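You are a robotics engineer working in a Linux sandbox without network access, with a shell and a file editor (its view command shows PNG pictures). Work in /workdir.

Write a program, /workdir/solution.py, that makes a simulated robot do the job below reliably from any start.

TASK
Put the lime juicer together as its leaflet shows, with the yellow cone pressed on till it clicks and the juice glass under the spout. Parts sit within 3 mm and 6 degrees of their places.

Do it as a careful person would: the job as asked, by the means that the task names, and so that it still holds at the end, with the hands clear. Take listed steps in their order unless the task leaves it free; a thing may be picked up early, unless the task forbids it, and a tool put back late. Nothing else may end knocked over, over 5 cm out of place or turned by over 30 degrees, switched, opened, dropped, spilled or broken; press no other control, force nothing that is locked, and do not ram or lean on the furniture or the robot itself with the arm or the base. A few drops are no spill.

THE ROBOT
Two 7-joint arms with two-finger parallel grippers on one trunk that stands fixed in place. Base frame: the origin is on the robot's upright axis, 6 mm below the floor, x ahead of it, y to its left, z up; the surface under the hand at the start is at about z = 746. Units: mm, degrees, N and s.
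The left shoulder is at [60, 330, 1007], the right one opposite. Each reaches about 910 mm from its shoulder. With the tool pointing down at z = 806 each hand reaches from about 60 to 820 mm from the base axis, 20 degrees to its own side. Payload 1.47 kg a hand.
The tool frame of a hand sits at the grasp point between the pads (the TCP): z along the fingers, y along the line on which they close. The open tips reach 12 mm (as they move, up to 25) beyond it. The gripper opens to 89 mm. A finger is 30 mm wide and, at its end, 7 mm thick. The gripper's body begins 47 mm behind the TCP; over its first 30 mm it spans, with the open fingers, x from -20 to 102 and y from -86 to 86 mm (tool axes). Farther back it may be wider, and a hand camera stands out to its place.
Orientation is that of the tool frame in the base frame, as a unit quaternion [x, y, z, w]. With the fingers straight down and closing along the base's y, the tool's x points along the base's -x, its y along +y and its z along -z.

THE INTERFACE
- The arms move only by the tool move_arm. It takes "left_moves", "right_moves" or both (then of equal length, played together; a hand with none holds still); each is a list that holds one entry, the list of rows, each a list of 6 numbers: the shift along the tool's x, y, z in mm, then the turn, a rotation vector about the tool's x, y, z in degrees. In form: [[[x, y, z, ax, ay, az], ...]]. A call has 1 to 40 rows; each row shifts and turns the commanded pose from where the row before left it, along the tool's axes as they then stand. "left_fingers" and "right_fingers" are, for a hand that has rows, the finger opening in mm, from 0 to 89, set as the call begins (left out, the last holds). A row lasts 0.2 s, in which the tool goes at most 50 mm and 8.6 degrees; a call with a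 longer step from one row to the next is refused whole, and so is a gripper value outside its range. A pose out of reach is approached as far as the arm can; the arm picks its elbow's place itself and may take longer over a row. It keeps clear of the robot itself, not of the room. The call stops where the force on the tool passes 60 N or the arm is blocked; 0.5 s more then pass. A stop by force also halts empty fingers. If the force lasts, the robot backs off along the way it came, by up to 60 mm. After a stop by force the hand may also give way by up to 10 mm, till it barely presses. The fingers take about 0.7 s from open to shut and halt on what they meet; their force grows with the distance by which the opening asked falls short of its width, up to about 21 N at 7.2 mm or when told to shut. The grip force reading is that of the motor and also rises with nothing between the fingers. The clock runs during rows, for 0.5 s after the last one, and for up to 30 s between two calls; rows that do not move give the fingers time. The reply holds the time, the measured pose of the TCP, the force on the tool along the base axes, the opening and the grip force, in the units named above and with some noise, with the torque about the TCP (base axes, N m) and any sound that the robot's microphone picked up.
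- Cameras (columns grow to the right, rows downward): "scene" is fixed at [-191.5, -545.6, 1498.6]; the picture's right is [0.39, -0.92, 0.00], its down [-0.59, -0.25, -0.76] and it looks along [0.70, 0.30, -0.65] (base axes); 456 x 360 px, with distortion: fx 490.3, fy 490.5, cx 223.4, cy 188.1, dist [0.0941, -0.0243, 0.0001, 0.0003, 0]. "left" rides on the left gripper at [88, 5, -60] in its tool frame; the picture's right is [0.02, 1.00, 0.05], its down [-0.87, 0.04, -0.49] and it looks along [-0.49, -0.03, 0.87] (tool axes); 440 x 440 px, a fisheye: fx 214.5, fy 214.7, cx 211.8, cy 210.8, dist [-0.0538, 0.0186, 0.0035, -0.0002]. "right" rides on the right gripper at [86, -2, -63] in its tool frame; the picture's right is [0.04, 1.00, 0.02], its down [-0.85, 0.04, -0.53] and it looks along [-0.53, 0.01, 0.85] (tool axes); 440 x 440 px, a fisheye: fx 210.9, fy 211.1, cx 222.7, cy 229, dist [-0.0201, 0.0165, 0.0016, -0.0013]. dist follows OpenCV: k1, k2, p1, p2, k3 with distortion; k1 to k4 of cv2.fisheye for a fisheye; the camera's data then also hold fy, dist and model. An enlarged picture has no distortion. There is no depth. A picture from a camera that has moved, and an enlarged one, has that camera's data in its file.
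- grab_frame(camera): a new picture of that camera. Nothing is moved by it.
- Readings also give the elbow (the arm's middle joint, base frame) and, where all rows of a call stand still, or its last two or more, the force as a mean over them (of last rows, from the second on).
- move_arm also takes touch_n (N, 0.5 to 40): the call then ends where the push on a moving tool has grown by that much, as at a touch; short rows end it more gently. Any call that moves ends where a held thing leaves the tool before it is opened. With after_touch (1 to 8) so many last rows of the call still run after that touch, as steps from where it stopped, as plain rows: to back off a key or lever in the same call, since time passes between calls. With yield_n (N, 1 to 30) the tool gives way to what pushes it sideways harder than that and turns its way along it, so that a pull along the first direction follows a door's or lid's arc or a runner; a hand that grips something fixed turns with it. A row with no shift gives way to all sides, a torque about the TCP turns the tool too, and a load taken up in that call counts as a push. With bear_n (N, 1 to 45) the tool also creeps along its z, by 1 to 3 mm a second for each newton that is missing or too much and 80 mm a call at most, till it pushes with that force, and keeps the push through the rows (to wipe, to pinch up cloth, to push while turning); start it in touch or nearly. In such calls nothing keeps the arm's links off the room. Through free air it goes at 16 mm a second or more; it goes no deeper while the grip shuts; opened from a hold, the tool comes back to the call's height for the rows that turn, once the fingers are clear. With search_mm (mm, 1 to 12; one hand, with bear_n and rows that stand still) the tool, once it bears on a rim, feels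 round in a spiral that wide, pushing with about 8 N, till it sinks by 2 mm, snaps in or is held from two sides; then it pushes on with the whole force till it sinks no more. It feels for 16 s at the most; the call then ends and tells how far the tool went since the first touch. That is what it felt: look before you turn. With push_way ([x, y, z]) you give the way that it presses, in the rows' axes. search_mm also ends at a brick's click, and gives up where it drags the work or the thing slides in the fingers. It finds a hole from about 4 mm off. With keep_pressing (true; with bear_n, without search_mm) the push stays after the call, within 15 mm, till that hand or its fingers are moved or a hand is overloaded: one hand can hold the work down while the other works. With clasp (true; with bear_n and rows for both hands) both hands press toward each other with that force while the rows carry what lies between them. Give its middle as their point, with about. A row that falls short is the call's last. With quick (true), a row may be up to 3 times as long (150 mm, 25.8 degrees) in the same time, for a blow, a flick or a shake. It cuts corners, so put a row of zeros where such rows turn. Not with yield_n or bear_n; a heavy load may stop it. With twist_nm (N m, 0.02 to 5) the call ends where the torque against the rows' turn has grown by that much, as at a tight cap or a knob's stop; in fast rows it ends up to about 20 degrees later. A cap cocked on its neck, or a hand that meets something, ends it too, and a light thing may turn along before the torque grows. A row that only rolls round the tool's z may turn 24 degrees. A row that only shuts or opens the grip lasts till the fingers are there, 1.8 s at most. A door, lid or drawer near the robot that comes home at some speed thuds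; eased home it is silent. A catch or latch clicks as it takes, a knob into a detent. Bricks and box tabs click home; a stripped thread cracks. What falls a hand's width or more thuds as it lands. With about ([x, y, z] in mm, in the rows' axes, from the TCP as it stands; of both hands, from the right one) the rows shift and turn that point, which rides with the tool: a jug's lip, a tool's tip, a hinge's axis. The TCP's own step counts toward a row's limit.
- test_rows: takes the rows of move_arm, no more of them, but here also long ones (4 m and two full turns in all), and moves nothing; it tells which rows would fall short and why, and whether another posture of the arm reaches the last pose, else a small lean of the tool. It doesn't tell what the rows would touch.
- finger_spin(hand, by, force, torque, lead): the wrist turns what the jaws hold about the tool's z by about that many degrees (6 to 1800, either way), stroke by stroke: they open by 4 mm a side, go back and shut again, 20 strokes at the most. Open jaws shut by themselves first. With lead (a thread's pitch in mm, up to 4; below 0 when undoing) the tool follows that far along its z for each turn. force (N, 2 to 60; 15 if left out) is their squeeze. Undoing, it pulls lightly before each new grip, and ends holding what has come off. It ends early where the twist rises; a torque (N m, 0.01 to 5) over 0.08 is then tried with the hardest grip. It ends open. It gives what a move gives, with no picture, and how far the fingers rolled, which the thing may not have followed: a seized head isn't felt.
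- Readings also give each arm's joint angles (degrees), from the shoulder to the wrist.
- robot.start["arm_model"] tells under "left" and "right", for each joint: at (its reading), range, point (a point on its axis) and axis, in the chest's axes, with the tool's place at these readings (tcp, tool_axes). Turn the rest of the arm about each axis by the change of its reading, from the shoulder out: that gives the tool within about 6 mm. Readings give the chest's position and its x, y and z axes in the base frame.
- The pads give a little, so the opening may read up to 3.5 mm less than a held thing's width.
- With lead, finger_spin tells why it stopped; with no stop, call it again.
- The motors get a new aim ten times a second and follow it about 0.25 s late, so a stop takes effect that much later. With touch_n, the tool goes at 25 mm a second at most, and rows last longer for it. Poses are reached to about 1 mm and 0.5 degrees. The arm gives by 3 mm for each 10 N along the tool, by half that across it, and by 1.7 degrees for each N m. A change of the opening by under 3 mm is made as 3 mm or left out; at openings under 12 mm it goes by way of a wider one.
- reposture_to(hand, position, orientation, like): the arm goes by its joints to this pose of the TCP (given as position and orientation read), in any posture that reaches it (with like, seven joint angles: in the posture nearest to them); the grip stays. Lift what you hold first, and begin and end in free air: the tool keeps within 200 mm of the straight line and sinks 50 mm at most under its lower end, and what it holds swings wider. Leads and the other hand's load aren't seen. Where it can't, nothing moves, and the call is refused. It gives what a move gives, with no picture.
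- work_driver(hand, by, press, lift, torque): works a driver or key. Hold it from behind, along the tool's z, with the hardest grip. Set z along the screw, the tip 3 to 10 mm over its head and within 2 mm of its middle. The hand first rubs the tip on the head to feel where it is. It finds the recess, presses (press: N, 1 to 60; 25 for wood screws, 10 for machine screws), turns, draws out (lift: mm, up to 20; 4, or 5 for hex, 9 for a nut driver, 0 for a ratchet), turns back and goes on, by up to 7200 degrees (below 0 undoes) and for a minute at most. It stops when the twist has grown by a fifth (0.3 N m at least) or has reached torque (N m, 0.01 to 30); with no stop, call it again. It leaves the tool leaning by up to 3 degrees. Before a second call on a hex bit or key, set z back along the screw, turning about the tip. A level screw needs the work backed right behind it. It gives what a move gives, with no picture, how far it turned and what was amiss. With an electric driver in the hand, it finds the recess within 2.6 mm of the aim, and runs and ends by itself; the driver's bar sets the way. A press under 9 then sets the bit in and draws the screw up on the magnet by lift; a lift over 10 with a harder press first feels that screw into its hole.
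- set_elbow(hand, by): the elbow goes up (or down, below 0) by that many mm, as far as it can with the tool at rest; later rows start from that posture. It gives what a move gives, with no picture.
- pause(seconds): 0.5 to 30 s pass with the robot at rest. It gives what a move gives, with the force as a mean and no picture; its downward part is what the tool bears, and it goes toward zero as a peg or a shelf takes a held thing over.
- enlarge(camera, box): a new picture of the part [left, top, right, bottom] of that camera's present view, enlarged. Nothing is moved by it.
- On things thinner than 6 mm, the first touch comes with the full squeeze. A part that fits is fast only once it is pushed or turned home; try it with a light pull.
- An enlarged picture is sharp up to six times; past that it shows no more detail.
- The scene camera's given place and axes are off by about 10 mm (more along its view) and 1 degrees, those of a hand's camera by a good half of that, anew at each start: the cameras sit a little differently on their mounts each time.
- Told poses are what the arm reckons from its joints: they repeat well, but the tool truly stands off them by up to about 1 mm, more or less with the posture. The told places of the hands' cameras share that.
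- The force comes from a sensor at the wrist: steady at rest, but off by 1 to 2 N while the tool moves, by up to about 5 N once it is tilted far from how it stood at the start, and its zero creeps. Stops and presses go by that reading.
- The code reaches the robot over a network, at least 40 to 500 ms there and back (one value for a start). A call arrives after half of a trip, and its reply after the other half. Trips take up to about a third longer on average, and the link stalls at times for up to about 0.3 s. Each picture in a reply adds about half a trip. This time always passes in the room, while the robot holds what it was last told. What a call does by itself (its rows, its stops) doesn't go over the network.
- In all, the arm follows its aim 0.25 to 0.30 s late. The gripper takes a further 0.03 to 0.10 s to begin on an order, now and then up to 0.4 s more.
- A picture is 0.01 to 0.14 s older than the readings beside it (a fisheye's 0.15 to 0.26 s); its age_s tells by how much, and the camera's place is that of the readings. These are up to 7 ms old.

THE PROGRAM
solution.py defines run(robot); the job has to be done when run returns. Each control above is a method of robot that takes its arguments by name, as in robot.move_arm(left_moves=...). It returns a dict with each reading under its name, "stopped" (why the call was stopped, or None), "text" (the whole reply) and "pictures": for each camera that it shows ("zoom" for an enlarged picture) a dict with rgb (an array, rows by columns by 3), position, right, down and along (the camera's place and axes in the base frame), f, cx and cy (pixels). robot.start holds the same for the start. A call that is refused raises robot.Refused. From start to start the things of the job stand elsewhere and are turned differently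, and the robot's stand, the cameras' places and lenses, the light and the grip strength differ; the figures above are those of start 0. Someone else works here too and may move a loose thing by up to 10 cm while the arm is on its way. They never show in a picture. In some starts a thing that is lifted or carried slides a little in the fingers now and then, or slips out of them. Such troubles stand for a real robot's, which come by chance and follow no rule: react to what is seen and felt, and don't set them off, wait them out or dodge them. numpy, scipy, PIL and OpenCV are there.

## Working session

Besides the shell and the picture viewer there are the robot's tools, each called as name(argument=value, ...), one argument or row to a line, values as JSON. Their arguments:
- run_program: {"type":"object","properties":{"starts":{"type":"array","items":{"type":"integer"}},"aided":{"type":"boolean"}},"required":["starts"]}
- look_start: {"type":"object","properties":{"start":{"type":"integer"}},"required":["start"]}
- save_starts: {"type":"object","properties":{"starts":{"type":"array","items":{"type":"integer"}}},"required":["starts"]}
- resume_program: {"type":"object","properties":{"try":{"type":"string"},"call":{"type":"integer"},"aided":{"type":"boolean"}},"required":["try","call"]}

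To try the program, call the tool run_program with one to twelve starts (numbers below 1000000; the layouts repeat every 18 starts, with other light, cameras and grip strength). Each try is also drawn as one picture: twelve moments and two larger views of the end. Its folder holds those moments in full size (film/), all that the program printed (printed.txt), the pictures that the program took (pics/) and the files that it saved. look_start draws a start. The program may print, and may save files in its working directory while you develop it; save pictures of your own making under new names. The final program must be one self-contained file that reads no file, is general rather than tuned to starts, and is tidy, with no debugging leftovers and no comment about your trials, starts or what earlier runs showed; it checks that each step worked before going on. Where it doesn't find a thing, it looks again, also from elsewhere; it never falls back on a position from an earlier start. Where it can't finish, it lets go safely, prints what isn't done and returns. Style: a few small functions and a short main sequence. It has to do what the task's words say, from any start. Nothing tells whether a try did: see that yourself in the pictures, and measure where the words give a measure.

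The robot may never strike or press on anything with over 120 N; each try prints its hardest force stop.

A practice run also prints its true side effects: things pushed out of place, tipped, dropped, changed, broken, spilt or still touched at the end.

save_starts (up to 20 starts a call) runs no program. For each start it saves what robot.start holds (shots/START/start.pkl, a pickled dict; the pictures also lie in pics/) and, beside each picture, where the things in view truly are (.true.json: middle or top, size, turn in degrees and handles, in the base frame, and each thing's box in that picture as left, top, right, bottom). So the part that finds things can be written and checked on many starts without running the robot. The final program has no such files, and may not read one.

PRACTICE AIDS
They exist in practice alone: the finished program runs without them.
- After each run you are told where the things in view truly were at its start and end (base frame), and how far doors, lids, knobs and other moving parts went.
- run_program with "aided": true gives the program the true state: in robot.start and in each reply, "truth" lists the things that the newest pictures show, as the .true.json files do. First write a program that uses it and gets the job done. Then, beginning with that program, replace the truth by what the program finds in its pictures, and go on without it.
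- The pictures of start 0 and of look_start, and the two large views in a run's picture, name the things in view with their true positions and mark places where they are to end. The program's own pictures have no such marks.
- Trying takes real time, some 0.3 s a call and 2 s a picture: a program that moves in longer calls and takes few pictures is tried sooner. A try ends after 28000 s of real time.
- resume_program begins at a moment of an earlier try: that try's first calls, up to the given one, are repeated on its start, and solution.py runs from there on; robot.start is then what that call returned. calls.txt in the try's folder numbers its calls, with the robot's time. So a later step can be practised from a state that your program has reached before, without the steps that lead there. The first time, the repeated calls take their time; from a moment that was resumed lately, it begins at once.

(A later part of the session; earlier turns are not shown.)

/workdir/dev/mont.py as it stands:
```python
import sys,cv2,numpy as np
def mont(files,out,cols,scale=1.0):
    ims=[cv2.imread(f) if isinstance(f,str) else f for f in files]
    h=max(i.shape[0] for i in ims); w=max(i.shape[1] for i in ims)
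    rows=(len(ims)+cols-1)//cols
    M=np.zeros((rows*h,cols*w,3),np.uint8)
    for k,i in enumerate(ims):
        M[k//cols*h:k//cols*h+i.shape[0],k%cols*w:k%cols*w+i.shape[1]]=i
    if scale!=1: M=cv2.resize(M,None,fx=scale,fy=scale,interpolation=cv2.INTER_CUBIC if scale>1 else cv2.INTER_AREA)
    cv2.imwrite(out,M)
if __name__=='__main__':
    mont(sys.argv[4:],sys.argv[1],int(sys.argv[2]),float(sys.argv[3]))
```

View /workdir/pics/m_hand.png

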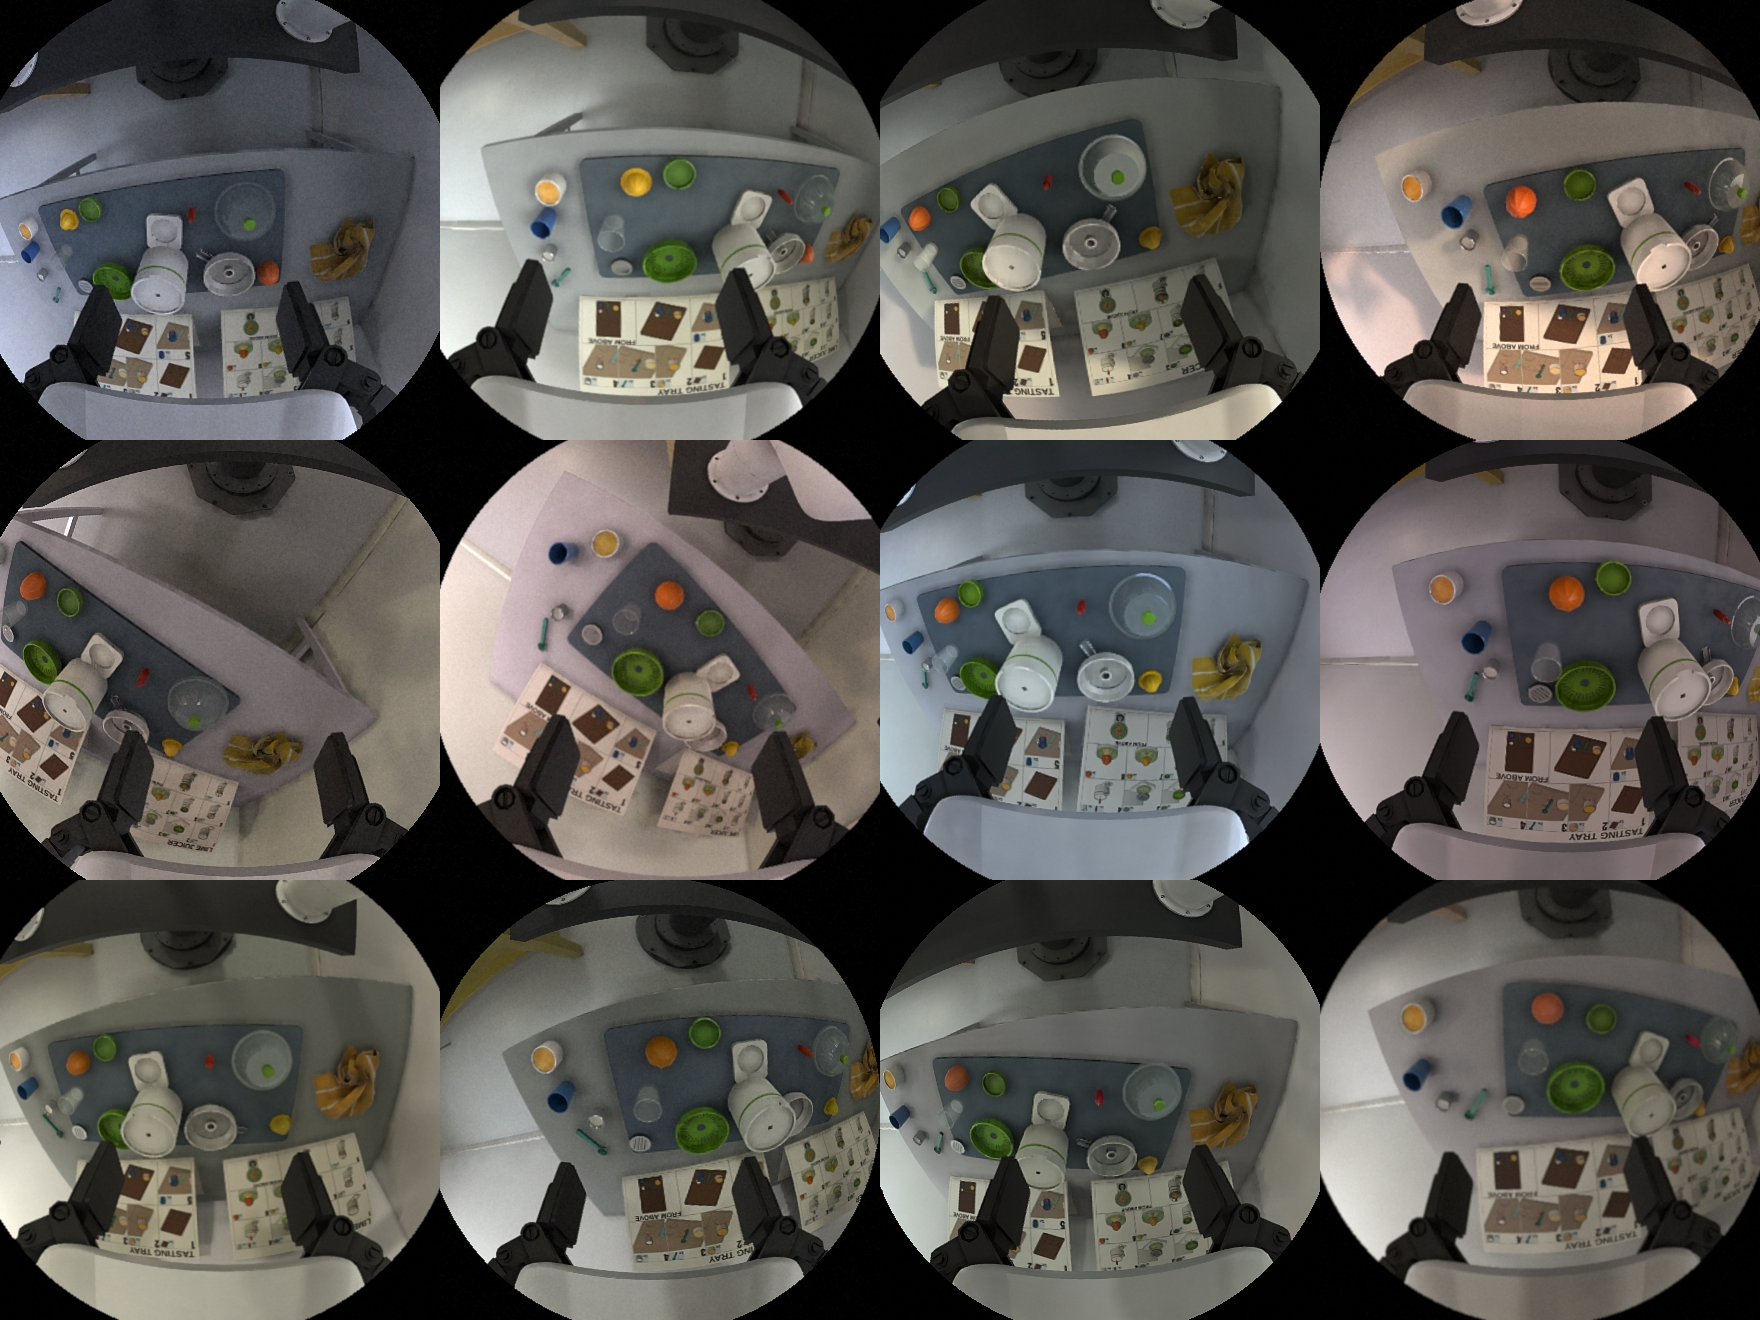

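```bash
cd /workdir; cat > dev/summ.py <<'E'
import json,glob,sys,pickle,numpy as np
def truth(s):
    T={}
    for f in glob.glob(f'/workdir/shots/{s}/pics/*.true.json'):
        for t in json.load(open(f))['things']: T[t['name']]=t
    return T
if __name__=='__main__':
  names=['juicer base','drip cup','drip grid','juice glass','drive spindle','juice bowl','pulp sieve','large cone','small cone','dust cover']
  for s in range(18):
    T=truth(s); d=pickle.load(open(f'shots/{s}/start.pkl','rb'))
    b=T.get('draining board',{})
    print(s,'board',b.get('centre'),b.get('yaw'),'L',[int(x) for x in d['left_position']],'R',[int(x) for x in d['right_position']], [(n,t) for n,t in T.items() if 'size' not in t], 'byaw',T['juicer base']['yaw'],'bowl',T['juice bowl']['yaw'], T['juicer base']['size'])
    print('    ',' '.join(f"{n.split()[-1] if 'cone' not in n else n[:5]}({T[n]['centre'][0]:.0f},{T[n]['centre'][1]:.0f})" for n in names if n in T and 'centre' in T[n]))
E
python3 dev/summ.py
cat > solution.py <<'E'
def run(robot):
    for box in ([0,85,220,305],[0,120,110,230],[60,90,190,220],[20,200,130,310],[100,140,220,260]):
        r=robot.enlarge(camera='scene',box=box)
        p=r['pictures']['zoom']
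        print({k:(v if k!='rgb' else v.shape) for k,v in p.items()})
    print(r['text'])
E
```

```text
0 board [463.0, -170.0, 751.0] -106.0 L [390, -23, 1147] R [429, -482, 1094] [] byaw -114.0 bowl -72.0 [115.0, 193.0, 120.0]
     base(443,-185) cup(315,-228) grid(514,-455) glass(360,-431) spindle(408,-41) bowl(567,-49) sieve(499,-357) large(290,-365) small(641,47) cover(436,64)
1 board [585.0, -13.0, 753.0] -85.0 L [373, 118, 1128] R [406, -221, 1082] [] byaw -98.0 bowl -38.0 [113.0, 189.0, 118.0]
     base(588,15) cup(471,-147) grid(709,-248) glass(584,-264) spindle(489,86) bowl(641,151) sieve(681,-139) large(663,262) small(496,-223) cover(492,197)
2 board [525.0, -28.0, 742.0] -79.0 L [371, 124, 1106] R [408, -218, 1043] [] byaw -59.0 bowl -125.0 [111.0, 187.0, 117.0]
     base(508,-41) cup(430,-171) grid(669,-249) glass(557,-290) spindle(420,59) bowl(555,138) sieve(617,-144) large(463,-278) small(581,267) cover(409,182)
3 board None None L [388, -48, 1052] R [313, -432, 1146] [] byaw -138.0 bowl -82.0 [113.0, 190.0, 119.0]
     base(548,-352) cup(388,-354) grid(435,-611) glass(380,-519) spindle(550,-221) bowl(702,-313) sieve(522,-504) large(339,-444) small(801,-209) cover(627,-121)
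4 board [517.0, -3.0, 752.0] -88.0 L [368, 133, 1099] R [406, -220, 1063] [] byaw -71.0 bowl -59.0 [115.0, 193.0, 120.0]
     base(510,-17) cup(387,-134) grid(634,-261) glass(531,-242) spindle(425,102) bowl(576,140) sieve(609,-166) large(418,-210) small(618,256) cover(429,218)
5 board [544.0, 59.0, 736.0] -84.0 L [359, 156, 1136] R [430, -171, 1077] [] byaw -79.0 bowl 169.0 [116.0, 195.0, 122.0]
     base(535,35) cup(427,-78) grid(686,-215) glass(555,-189) spindle(444,159) bowl(617,187) sieve(651,-70) large(464,-160) small(610,353) cover(438,271)
6 board [556.0, 33.0, 748.0] -97.0 L [362, 148, 1082] R [423, -187, 1078] [] byaw -108.0 bowl -29.0 [110.0, 184.0, 115.0]
     base(568,25) cup(446,-73) grid(623,-260) glass(495,-202) spindle(485,147) bowl(642,155) sieve(589,-125) large(422,-169) small(709,267) cover(486,257)
7 board [505.0, 78.0, 742.0] -78.0 L [385, 255, 1113] R [363, -145, 1118] [] byaw -79.0 bowl 66.0 [116.0, 194.0, 122.0]
     base(517,57) cup(409,-51) grid(647,-165) glass(551,-188) spindle(395,167) bowl(536,251) sieve(600,-62) large(412,-148) small(559,379) cover(374,271)
8 board [614.0, -17.0, 735.0] -79.0 L [418, 197, 1054] R [416, -202, 1044] [('napkin', {'name': 'napkin', 'centre': [596.0, 471.0, 749.0], 'corners': [[710.0, 408.0, 735.0], [711.0, 539.0, 738.0], [527.0, 543.0, 734.0], [596.0, 343.0, 731.0]], 'top_z': 795.0, 'own_corners': [[591.0, 539.0, 731.0], [509.0, 434.0, 734.0], [596.0, 343.0, 731.0], [673.0, 560.0, 732.0]], 'lies_open': 0.29, 'box': [303, 221, 394, 306]})] byaw -65.0 bowl -110.0 [111.0, 187.0, 117.0]
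     base(620,-36) cup(534,-173) grid(778,-250) glass(649,-250) spindle(508,70) bowl(666,124) sieve(718,-167) large(533,-253) small(651,249) cover(499,172)
9 board [488.0, 0.0, 739.0] -89.0 L [440, 141, 1050] R [404, -224, 1086] [('napkin', {'name': 'napkin', 'centre': [440.0, 466.0, 753.0], 'corners': [[557.0, 408.0, 739.0], [552.0, 539.0, 742.0], [369.0, 536.0, 738.0], [446.0, 338.0, 735.0]], 'top_z': 799.0, 'own_corners': [[433.0, 534.0, 735.0], [354.0, 426.0, 738.0], [446.0, 338.0, 735.0], [513.0, 558.0, 736.0]], 'lies_open': 0.29, 'box': [310, 105, 400, 212]})] byaw -97.0 bowl 78.0 [115.0, 194.0, 121.0]
     base(492,20) cup(384,-104) grid(619,-264) glass(486,-233) spindle(398,109) bowl(560,161) sieve(570,-119) large(395,-207) small(582,285) cover(389,220)
10 board [530.0, 21.0, 749.0] -91.0 L [410, 214, 1083] R [356, -163, 1095] [('napkin', {'name': 'napkin', 'centre': [534.0, 469.0, 763.0], 'corners': [[645.0, 400.0, 749.0], [653.0, 531.0, 752.0], [470.0, 546.0, 748.0], [527.0, 342.0, 745.0]], 'top_z': 809.0, 'own_corners': [[534.0, 538.0, 745.0], [445.0, 438.0, 748.0], [527.0, 342.0, 745.0], [617.0, 554.0, 746.0]], 'lies_open': 0.29, 'box': [264, 182, 347, 263]})] byaw -97.0 bowl -109.0 [112.0, 187.0, 117.0]
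     base(523,17) cup(426,-72) grid(636,-257) glass(499,-213) spindle(445,128) bowl(604,186) sieve(598,-130) large(438,-163) small(624,286) cover(440,257)
11 board [439.0, 29.0, 749.0] -95.0 L [418, 199, 1119] R [443, -134, 1060] [] byaw -98.0 bowl 88.0 [115.0, 193.0, 121.0]
     base(438,32) cup(299,-80) grid(538,-245) glass(424,-218) spindle(360,145) bowl(513,159) sieve(482,-132) large(550,301) small(290,-169) cover(362,252)
12 board [468.0, -130.0, 736.0] -96.0 L [498, 17, 1083] R [454, -452, 1029] [] byaw -112.0 bowl 142.0 [110.0, 184.0, 115.0]
     base(456,-148) cup(343,-213) grid(536,-419) glass(425,-357) spindle(394,-19) bowl(534,14) sieve(548,-274) large(351,-325) small(591,127) cover(399,113)
13 board [530.0, -137.0, 741.0] -101.0 L [385, 66, 1103] R [419, -387, 1038] [] byaw -90.0 bowl 129.0 [113.0, 190.0, 119.0]
     base(549,-143) cup(416,-214) grid(585,-445) glass(480,-372) spindle(464,-16) bowl(637,7) sieve(597,-294) large(382,-304) small(668,121) cover(486,83)
14 board [493.0, -8.0, 744.0] -84.0 L [414, 205, 1115] R [366, -139, 1137] [] byaw -90.0 bowl -74.0 [115.0, 194.0, 121.0]
     base(512,-3) cup(410,-122) grid(605,-259) glass(418,-225) spindle(393,91) bowl(559,149) sieve(582,-149) large(521,-255) small(561,267) cover(374,222)
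15 board [534.0, -170.0, 738.0] -99.0 L [387, 51, 1088] R [462, -427, 1060] [] byaw -104.0 bowl 66.0 [108.0, 182.0, 114.0]
     base(527,-156) cup(413,-281) grid(600,-449) glass(496,-390) spindle(467,-55) bowl(600,-43) sieve(595,-336) large(384,-354) small(659,50) cover(504,70)
16 board [560.0, -128.0, 743.0] -101.0 L [455, 87, 1037] R [390, -246, 1081] [('napkin', {'name': 'napkin', 'centre': [620.0, 350.0, 758.0], 'corners': [[718.0, 264.0, 744.0], [747.0, 391.0, 747.0], [569.0, 436.0, 743.0], [593.0, 225.0, 739.0]], 'top_z': 804.0, 'own_corners': [[630.0, 418.0, 739.0], [527.0, 333.0, 742.0], [593.0, 225.0, 739.0], [715.0, 420.0, 741.0]], 'lies_open': 0.29, 'box': [302, 187, 391, 274]})] byaw -108.0 bowl 73.0 [111.0, 187.0, 117.0]
     base(545,-135) cup(431,-241) grid(606,-420) glass(478,-363) spindle(496,-7) bowl(654,8) sieve(612,-307) large(399,-309) small(724,100) cover(506,115)
17 board [568.0, -109.0, 739.0] -100.0 L [382, 83, 1136] R [449, -338, 1034] [] byaw -98.0 bowl 89.0 [109.0, 183.0, 114.0]
     base(556,-106) cup(438,-184) grid(631,-358) glass(502,-356) spindle(503,7) bowl(669,3) sieve(625,-241) large(440,-274) small(701,110) cover(537,104)
```

run_program(
  starts=[4],
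  aided=true,
)

```text
start 4: the program ran to its end; ended at 2 s after 5 calls; force stops 0; side effects: none; picture: runs/002_start4/film.png
truly, at the start (base frame, mm): juicer base middle [510.0, -17.0, 818.0], turned -71.0 degrees; drip cup middle [387.0, -134.0, 765.0], turned -66.0 degrees; drip grid middle [634.0, -261.0, 764.0], turned 118.0 degrees; juice glass middle [531.0, -242.0, 792.0], turned -137.0 degrees; drive spindle middle [425.0, 102.0, 781.0], turned 89.0 degrees; juice bowl middle [576.0, 140.0, 777.0], turned -59.0 degrees; pulp sieve middle [609.0, -166.0, 772.0], turned -50.0 degrees; large cone middle [418.0, -210.0, 782.0], turned -150.0 degrees; dust cover middle [429.0, 218.0, 793.0], turned -16.0 degrees; small cone middle [618.0, 256.0, 777.0], turned 32.0 degrees; water beaker middle [492.0, -371.0, 776.0], turned -104.0 degrees; pudding sample middle [394.0, -423.0, 767.0], turned -131.0 degrees; cream pot middle [575.0, -360.0, 765.0], turned -47.0 degrees; draining board middle [517.0, -3.0, 752.0], turned -88.0 degrees; tasting spoon middle [638.0, -424.0, 753.0], turned -116.0 degrees
truly, at the end (base frame, mm): juicer base middle [510.0, -17.0, 818.0], turned -71.0 degrees; drip cup middle [387.0, -134.0, 765.0], turned -66.0 degrees; drip grid middle [634.0, -261.0, 764.0], turned 118.0 degrees; juice glass middle [531.0, -242.0, 792.0], turned -137.0 degrees; drive spindle middle [425.0, 102.0, 781.0], turned 89.0 degrees; juice bowl middle [576.0, 140.0, 777.0], turned -59.0 degrees; pulp sieve middle [609.0, -166.0, 772.0], turned -50.0 degrees; large cone middle [418.0, -210.0, 782.0], turned -150.0 degrees; dust cover middle [429.0, 218.0, 793.0], turned -16.0 degrees; small cone middle [618.0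, 256.0, 777.0], turned 32.0 degrees; water beaker middle [492.0, -371.0, 776.0], turned -104.0 degrees; pudding sample middle [394.0, -423.0, 767.0], turned -131.0 degrees; cream pot middle [575.0, -360.0, 765.0], turned -47.0 degrees; draining board middle [517.0, -3.0, 752.0], turned -88.0 degrees; tasting spoon middle [638.0, -424.0, 753.0], turned -116.0 degrees
{'position': array([ 187. ,  632.6, 1689.3]), 'right': array([-0.7381, -0.6747,  0.    ]), 'down': array([-0.5217,  0.5708, -0.634 ]), 'along': array([ 0.4278, -0.468 , -0.7733]), 'f': 783.4, 'cx': 388.9, 'cy': 168.1, 'age_s': 0.024, 'rgb': (360, 456, 3)}
{'position': array([ 187. ,  632.6, 1689.3]), 'right': array([-0.7381, -0.6747,  0.    ]), 'down': array([-0.5217,  0.5708, -0.634 ]), 'along': array([ 0.4278, -0.468 , -0.7733]), 'f': 1569.2, 'cx': 779.0, 'cy': 221.6, 'age_s': 0.043, 'rgb': (360, 456, 3)}
{'position': array([ 187. ,  632.6, 1689.3]), 'right': array([-0.7381, -0.6747,  0.    ]), 'down': array([-0.5217,  0.5708, -0.634 ]), 'along': array([ 0.4278, -0.468 , -0.7733]), 'f': 1324.6, 'cx': 514.3, 'cy': 270.4, 'age_s': 0.052, 'rgb': (360, 456, 3)}
{'position': array([ 187. ,  632.6, 1689.3]), 'right': array([-0.7381, -0.6747,  0.    ]), 'down': array([-0.5217,  0.5708, -0.634 ]), 'along': array([ 0.4278, -0.468 , -0.7733]), 'f': 1570.4, 'cx': 729.1, 'cy': -39.6, 'age_s': 0.047, 'rgb': (360, 456, 3)}
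{'position': array([ 187. ,  632.6, 1689.3]), 'right': array([-0.7381, -0.6747,  0.    ]), 'down': array([-0.5217,  0.5708, -0.634 ]), 'along': array([ 0.4278, -0.468 , -0.7733]), 'f': 1432.6, 'cx': 434.3, 'cy': 143.2, 'age_s': 0.035, 'rgb': (360, 456, 3)}
2.99 times; it has an f, cx and cy of its own
```

```bash
cd /workdir; ls -R runs | head -50; python3 dev/mont.py pics/m.png 2 1.8 $(ls runs/002_start4/pics/*zoom*.png | tail -4)
```

```text
runs:
002_start4

runs/002_start4:
calls.txt
film
film.png
pics
printed.txt
solution.py

runs/002_start4/film:
00_0s.png
01_0s.png
02_0s.png
03_0s.png
04_0s.png
05_0s.png
06_2s.png
07_2s.png
08_2s.png
09_2s.png
10_2s.png
11_2s.png

runs/002_start4/pics:
000_left.json
000_left.png
000_right.json
000_right.png
000_scene.json
000_scene.png
001_zoom.json
001_zoom.png
002_zoom.json
002_zoom.png
003_zoom.json
003_zoom.png
004_zoom.json
004_zoom.png
005_zoom.json
005_zoom.png
```

View /workdir/pics/m.png

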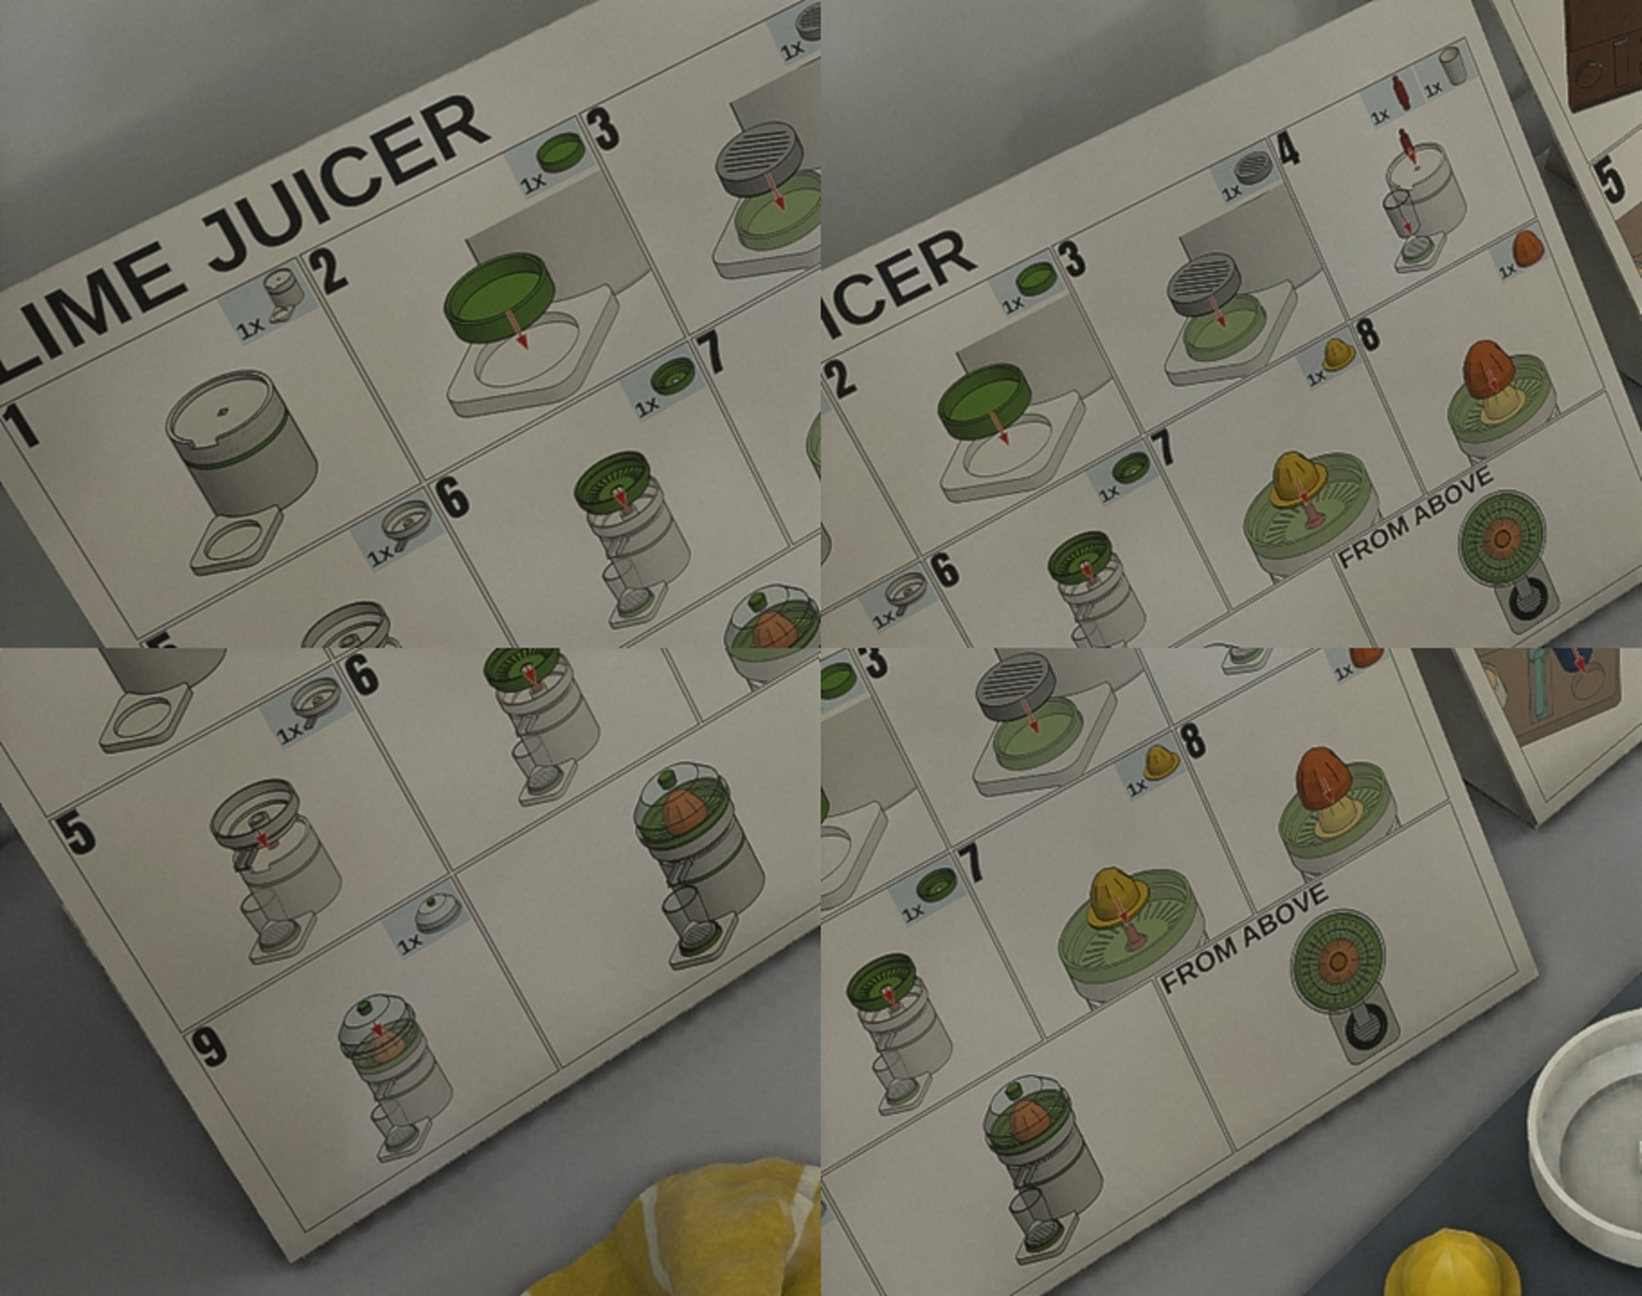

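View /workdir/runs/002_start4/film.png

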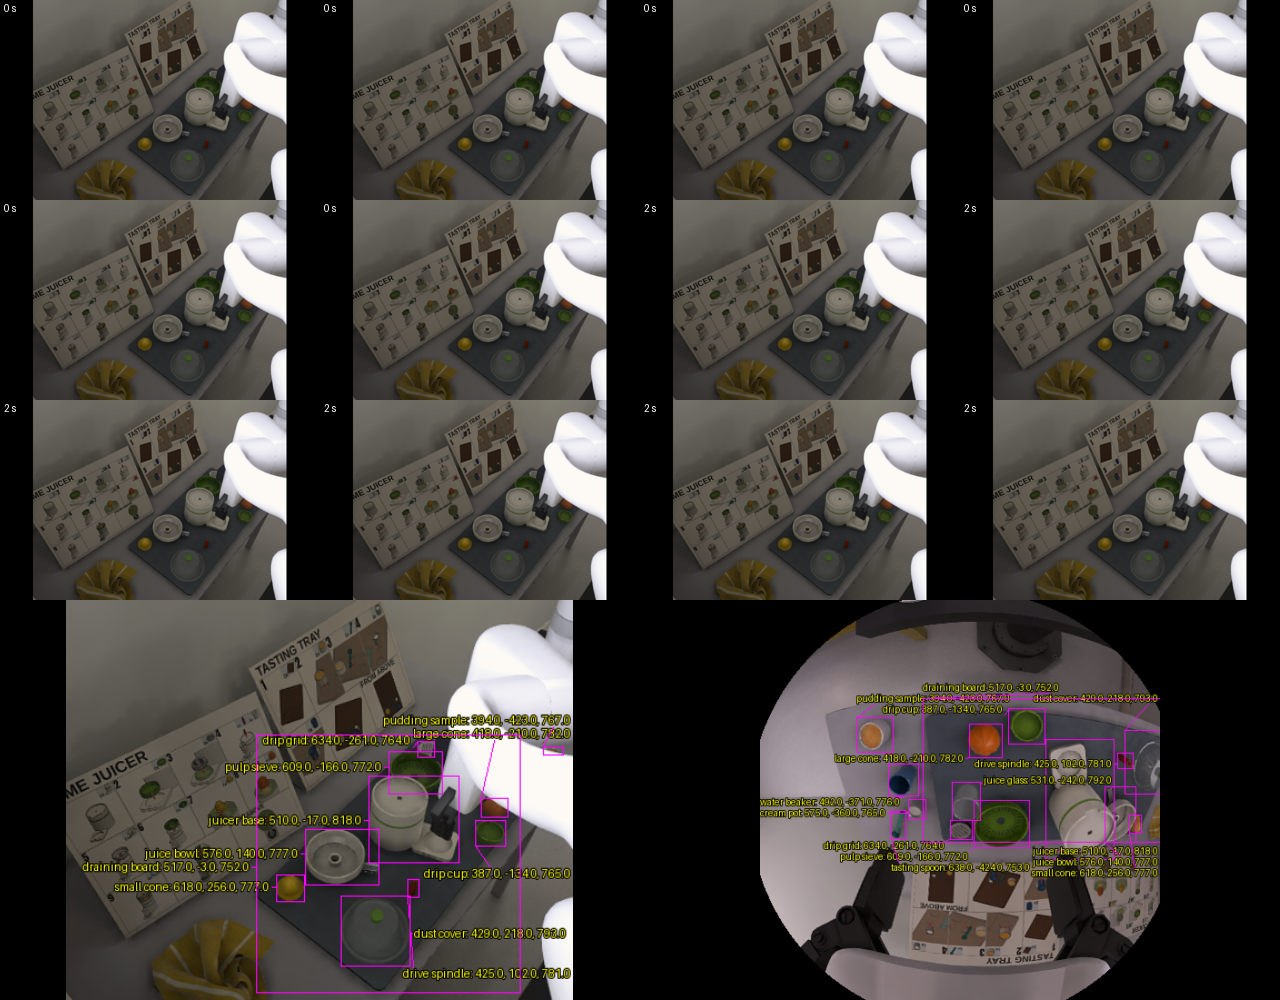

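```bash
cd /workdir; cat > dev/lib0.py <<'E'
import numpy as np, cv2, pickle, json
from scipy.spatial.transform import Rotation as Rot
DOWN=np.diag([-1.,1.,-1.])
def rz(a): return Rot.from_euler('z',a,degrees=True).as_matrix()
def ry(a): return Rot.from_euler('y',a,degrees=True).as_matrix()
def rx(a): return Rot.from_euler('x',a,degrees=True).as_matrix()
def project(p,X):
    X=np.atleast_2d(X).astype(float)
    c=(X-p['position'])@np.array([p['right'],p['down'],p['along']]).T
    m=p.get('model')
    if m=='fisheye':
        r=np.hypot(c[:,0],c[:,1])+1e-9; t=np.arctan2(r,c[:,2]); k=p['dist']
        td=t*(1+k[0]*t**2+k[1]*t**4+k[2]*t**6+k[3]*t**8); x,y=c[:,0]*td/r,c[:,1]*td/r
    else:
        x,y=c[:,0]/c[:,2],c[:,1]/c[:,2]
        if m:
            k=p['dist']; r2=x*x+y*y; g=1+k[0]*r2+k[1]*r2*r2; x,y=x*g,y*g
    return np.c_[p['f']*x+p['cx'],p.get('fy',p['f'])*y+p['cy']]
class Arm:
    def __init__(s,robot,side):
        s.robot,s.side=robot,side; s.last=robot.start
        p=robot.start['pictures'].get(side) or robot.grab_frame(camera=side)['pictures'][side]
        s.lens={k:v for k,v in p.items() if k!='rgb'}
        s.cp=s.R.T@(p['position']-s.p); s.cR=s.R.T@np.array([p['right'],p['down'],p['along']]).T
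    @property
    def p(s): return np.array(s.last[s.side+'_position'],float)
    @property
    def R(s): return Rot.from_quat(s.last[s.side+'_orientation']).as_matrix()
    def rows(s,p,R,step=40,turn=8):
        p0,R0=s.p,s.R; w=Rot.from_matrix(R0.T@R).as_rotvec(degrees=True)
        n=int(max(1,np.ceil(np.linalg.norm(p-p0)/step),np.ceil(np.linalg.norm(w)/turn)))
        out=[];Rk=R0
        for k in range(n):
            out.append([float(v) for v in np.r_[Rk.T@(p-p0)/n,w/n]]); Rk=Rk@Rot.from_rotvec(w/n,degrees=True).as_matrix()
        return out
    def play(s,rows,fingers=None,**kw):
        if fingers is not None: kw[s.side+'_fingers']=float(fingers)
        s.last=s.robot.move_arm(**{s.side+'_moves':[rows]},**kw); return s.last
    def go(s,p,R=None,step=40,still=0,**kw):
        rows=s.rows(np.array(p,float),s.R if R is None else R,step)+[[0]*6]*still
        for i in range(0,len(rows),40): s.play(rows[i:i+40],**kw)
        return s.last
    def cam(s):
        A=s.R@s.cR
        return dict(s.lens,position=s.p+s.R@s.cp,right=A[:,0],down=A[:,1],along=A[:,2])
    def zoom(s,X,rad):
        c=s.cam(); u,v=project(c,X)[0]; h=max(37,c['f']*rad/np.linalg.norm(X-c['position']))
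        box=[int(max(0,u-h)),int(max(0,v-h)),int(min(440,u+h)),int(min(440,v+h))]
        r=s.robot.enlarge(camera=s.side,box=box); return r
    def state(s):
        g=lambda k:s.last[s.side+'_'+k]
        return f"t{s.last['time_s']} {s.side} p{g('position')} F{g('contact_force')} T{g('ft_torque')} o{g('opening')} g{g('gripper_force')} stop:{s.last['stopped']}"
E
cat dev/lib0.py - > solution.py <<'E'
def run(robot):
    T={t['name']:t for t in robot.start['truth']}
    L,R=Arm(robot,'left'),Arm(robot,'right')
    r=R.go([300,-230,900],DOWN@ry(-45),still=1)
    print(r['text']); print(list(r), list(r['pictures']))
    r=L.go([300,150,900],DOWN@ry(-45),still=1)
    print(L.state())
    for a,names in ((R,['drip cup','drip grid','juice glass','pulp sieve','large cone','juicer base']),(L,['drive spindle','juice bowl','dust cover','small cone','juicer base'])):
        for n in names:
            try:
                r=a.zoom(np.array(T[n]['centre']),max(T[n]['size'])*.6)
            except robot.Refused as e: print(e); continue
            p=r['pictures']['zoom']
    print({k:(v if k!='rgb' else v.shape) for k,v in p.items()}, a.cam(), r['text'], list(r))
E
```

```text
(no output)
```

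run_program(
  starts=[4],
  aided=true,
)

```text
start 4: the program ran to its end; ended at 8 s after 13 calls; force stops 0; side effects: sugar jar was pushed out of place; sugar jar/cap is still touched; picture: runs/003_start4/film.png
truly, at the start (base frame, mm): juicer base middle [510.0, -17.0, 818.0], turned -71.0 degrees; drip cup middle [387.0, -134.0, 765.0], turned -66.0 degrees; drip grid middle [634.0, -261.0, 764.0], turned 118.0 degrees; juice glass middle [531.0, -242.0, 792.0], turned -137.0 degrees; drive spindle middle [425.0, 102.0, 781.0], turned 89.0 degrees; juice bowl middle [576.0, 140.0, 777.0], turned -59.0 degrees; pulp sieve middle [609.0, -166.0, 772.0], turned -50.0 degrees; large cone middle [418.0, -210.0, 782.0], turned -150.0 degrees; dust cover middle [429.0, 218.0, 793.0], turned -16.0 degrees; small cone middle [618.0, 256.0, 777.0], turned 32.0 degrees; water beaker middle [492.0, -371.0, 776.0], turned -104.0 degrees; pudding sample middle [394.0, -423.0, 767.0], turned -131.0 degrees; cream pot middle [575.0, -360.0, 765.0], turned -47.0 degrees; draining board middle [517.0, -3.0, 752.0], turned -88.0 degrees; tasting spoon middle [638.0, -424.0, 753.0], turned -116.0 degrees
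truly, at the end (base frame, mm): juicer base middle [510.0, -17.0, 818.0], turned -71.0 degrees; drip cup middle [387.0, -134.0, 765.0], turned -66.0 degrees; drip grid middle [634.0, -261.0, 764.0], turned 118.0 degrees; juice glass middle [531.0, -242.0, 792.0], turned -137.0 degrees; drive spindle middle [425.0, 102.0, 781.0], turned 89.0 degrees; juice bowl middle [576.0, 140.0, 777.0], turned -59.0 degrees; pulp sieve middle [609.0, -166.0, 772.0], turned -50.0 degrees; large cone middle [418.0, -210.0, 782.0], turned -150.0 degrees; dust cover middle [429.0, 218.0, 793.0], turned -16.0 degrees; small cone middle [618.0, 256.0, 777.0], turned 32.0 degrees; pudding sample middle [394.0, -423.0, 767.0], turned -131.0 degrees; water beaker middle [492.0, -371.0, 776.0], turned -104.0 degrees; draining board middle [517.0, -3.0, 752.0], turned -88.0 degrees; cream pot middle [575.0, -360.0, 765.0], turned -47.0 degrees; tasting spoon middle [638.0, -424.0, 753.0], turned -116.0 degrees
: 0.0
left_joint angles: [52.5, -22.5, -15.7, 116.4, -6.0, 85.5, -141.5]
left_elbow: [31.1, 390.8, 1296.7]
right_position: [315.9, -232.5, 922.0]
right_orientation: [-0.008, 0.944, -0.016, 0.33]
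right_contact_force: [-0.2, -0.4, -0.4]
right_ft_torque: [0.04, -0.05, 0.04]
right_opening: 88.7
right_gripper_force: 0.1
right_joint angles: [60.2, -80.6, -28.8, 181.5, -66.7, 65.0, -108.0]
right_elbow: [-57.9, -587.1, 1100.2]
right hand out of reach, approached as far as the arm can: row 6 (row 6: joint 4 at its end (1 is at the shoulder); short by 28.0 mm and 7.0 degrees)
right joints allow a turn about the tool's z of: [280.0, -70.0]
the right forearm leant on something, up to 74 N
chest position: [-0.2, 0.5, 1007.1]
chest axes: [[1.0, 0.0001, 0.0001], [-0.0001, 1.0, -0.0007], [-0.0001, 0.0007, 1.0]]
hardest press of base, trunk or arm so far: 52 N
stops so far: 1
stopped in row 7 (right hand): the arm was blocked (forearm on something outside); the commanded pose is now the measured one
['stopped', 'text', 'time_s', 'left_position', 'left_orientation', 'left_contact_force', 'left_ft_torque', 'left_opening', 'left_gripper_force', 'left_joint angles', 'left_elbow', 'right_position', 'right_orientation', 'right_contact_force', 'right_ft_torque', 'right_opening', 'right_gripper_force', 'right_joint angles', 'right_elbow', 'right hand out of reach, approached as far as the arm can', "right joints allow a turn about the tool's z of", 'the right forearm leant on something, up to 74 N', 'chest position', 'chest axes', 'hardest press of base, trunk or arm so far', 'stops so far', 'stopped in row 7 (right hand)', 'truth', 'pictures'] []
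t4.2 left p[299.9, 150.4, 900.2] F[1.1, -1.1, 1.0] T[0.11, 0.22, 0.12] o88.7 g0.1 stop:None
{'position': array([195.4, 151.5, 883.3]), 'right': array([ 0.0491,  0.9987, -0.0151]), 'down': array([0.2058, 0.0047, 0.9786]), 'along': array([ 0.9774, -0.0512, -0.2053]), 'f': 491.5, 'cx': 496.0, 'cy': 221.2, 'age_s': 0.188, 'rgb': (440, 440, 3)} {'position': array([195.04595598, 151.30676845, 883.10768522]), 'right': array([ 0.0472484 ,  0.99882516, -0.01363784]), 'down': array([0.20430376, 0.00367316, 0.97888121]), 'along': array([ 0.97772824, -0.04894992, -0.20397975]), 'f': 223.9, 'cx': 210.5, 'cy': 214.9, 'fy': 224.1, 'dist': array([-0.0321,  0.0115,  0.0006, -0.0008]), 'model': 'fisheye', 'age_s': 0.188} 2.20 times; it has an f, cx and cy of its own ['stopped', 'text', '2.20 times; it has an f, cx and cy of its own', 'truth', 'pictures']
```

```bash
cd /workdir; cat runs/003_start4/calls.txt | cut -c1-200 | head -5; python3 dev/mont.py pics/m.png 4 1 $(ls runs/003_start4/pics/*zoom*.png)
```

```text
1 2.0 s move_arm
2 4.2 s move_arm
3 4.5 s enlarge
4 4.8 s enlarge
5 5.1 s enlarge
```

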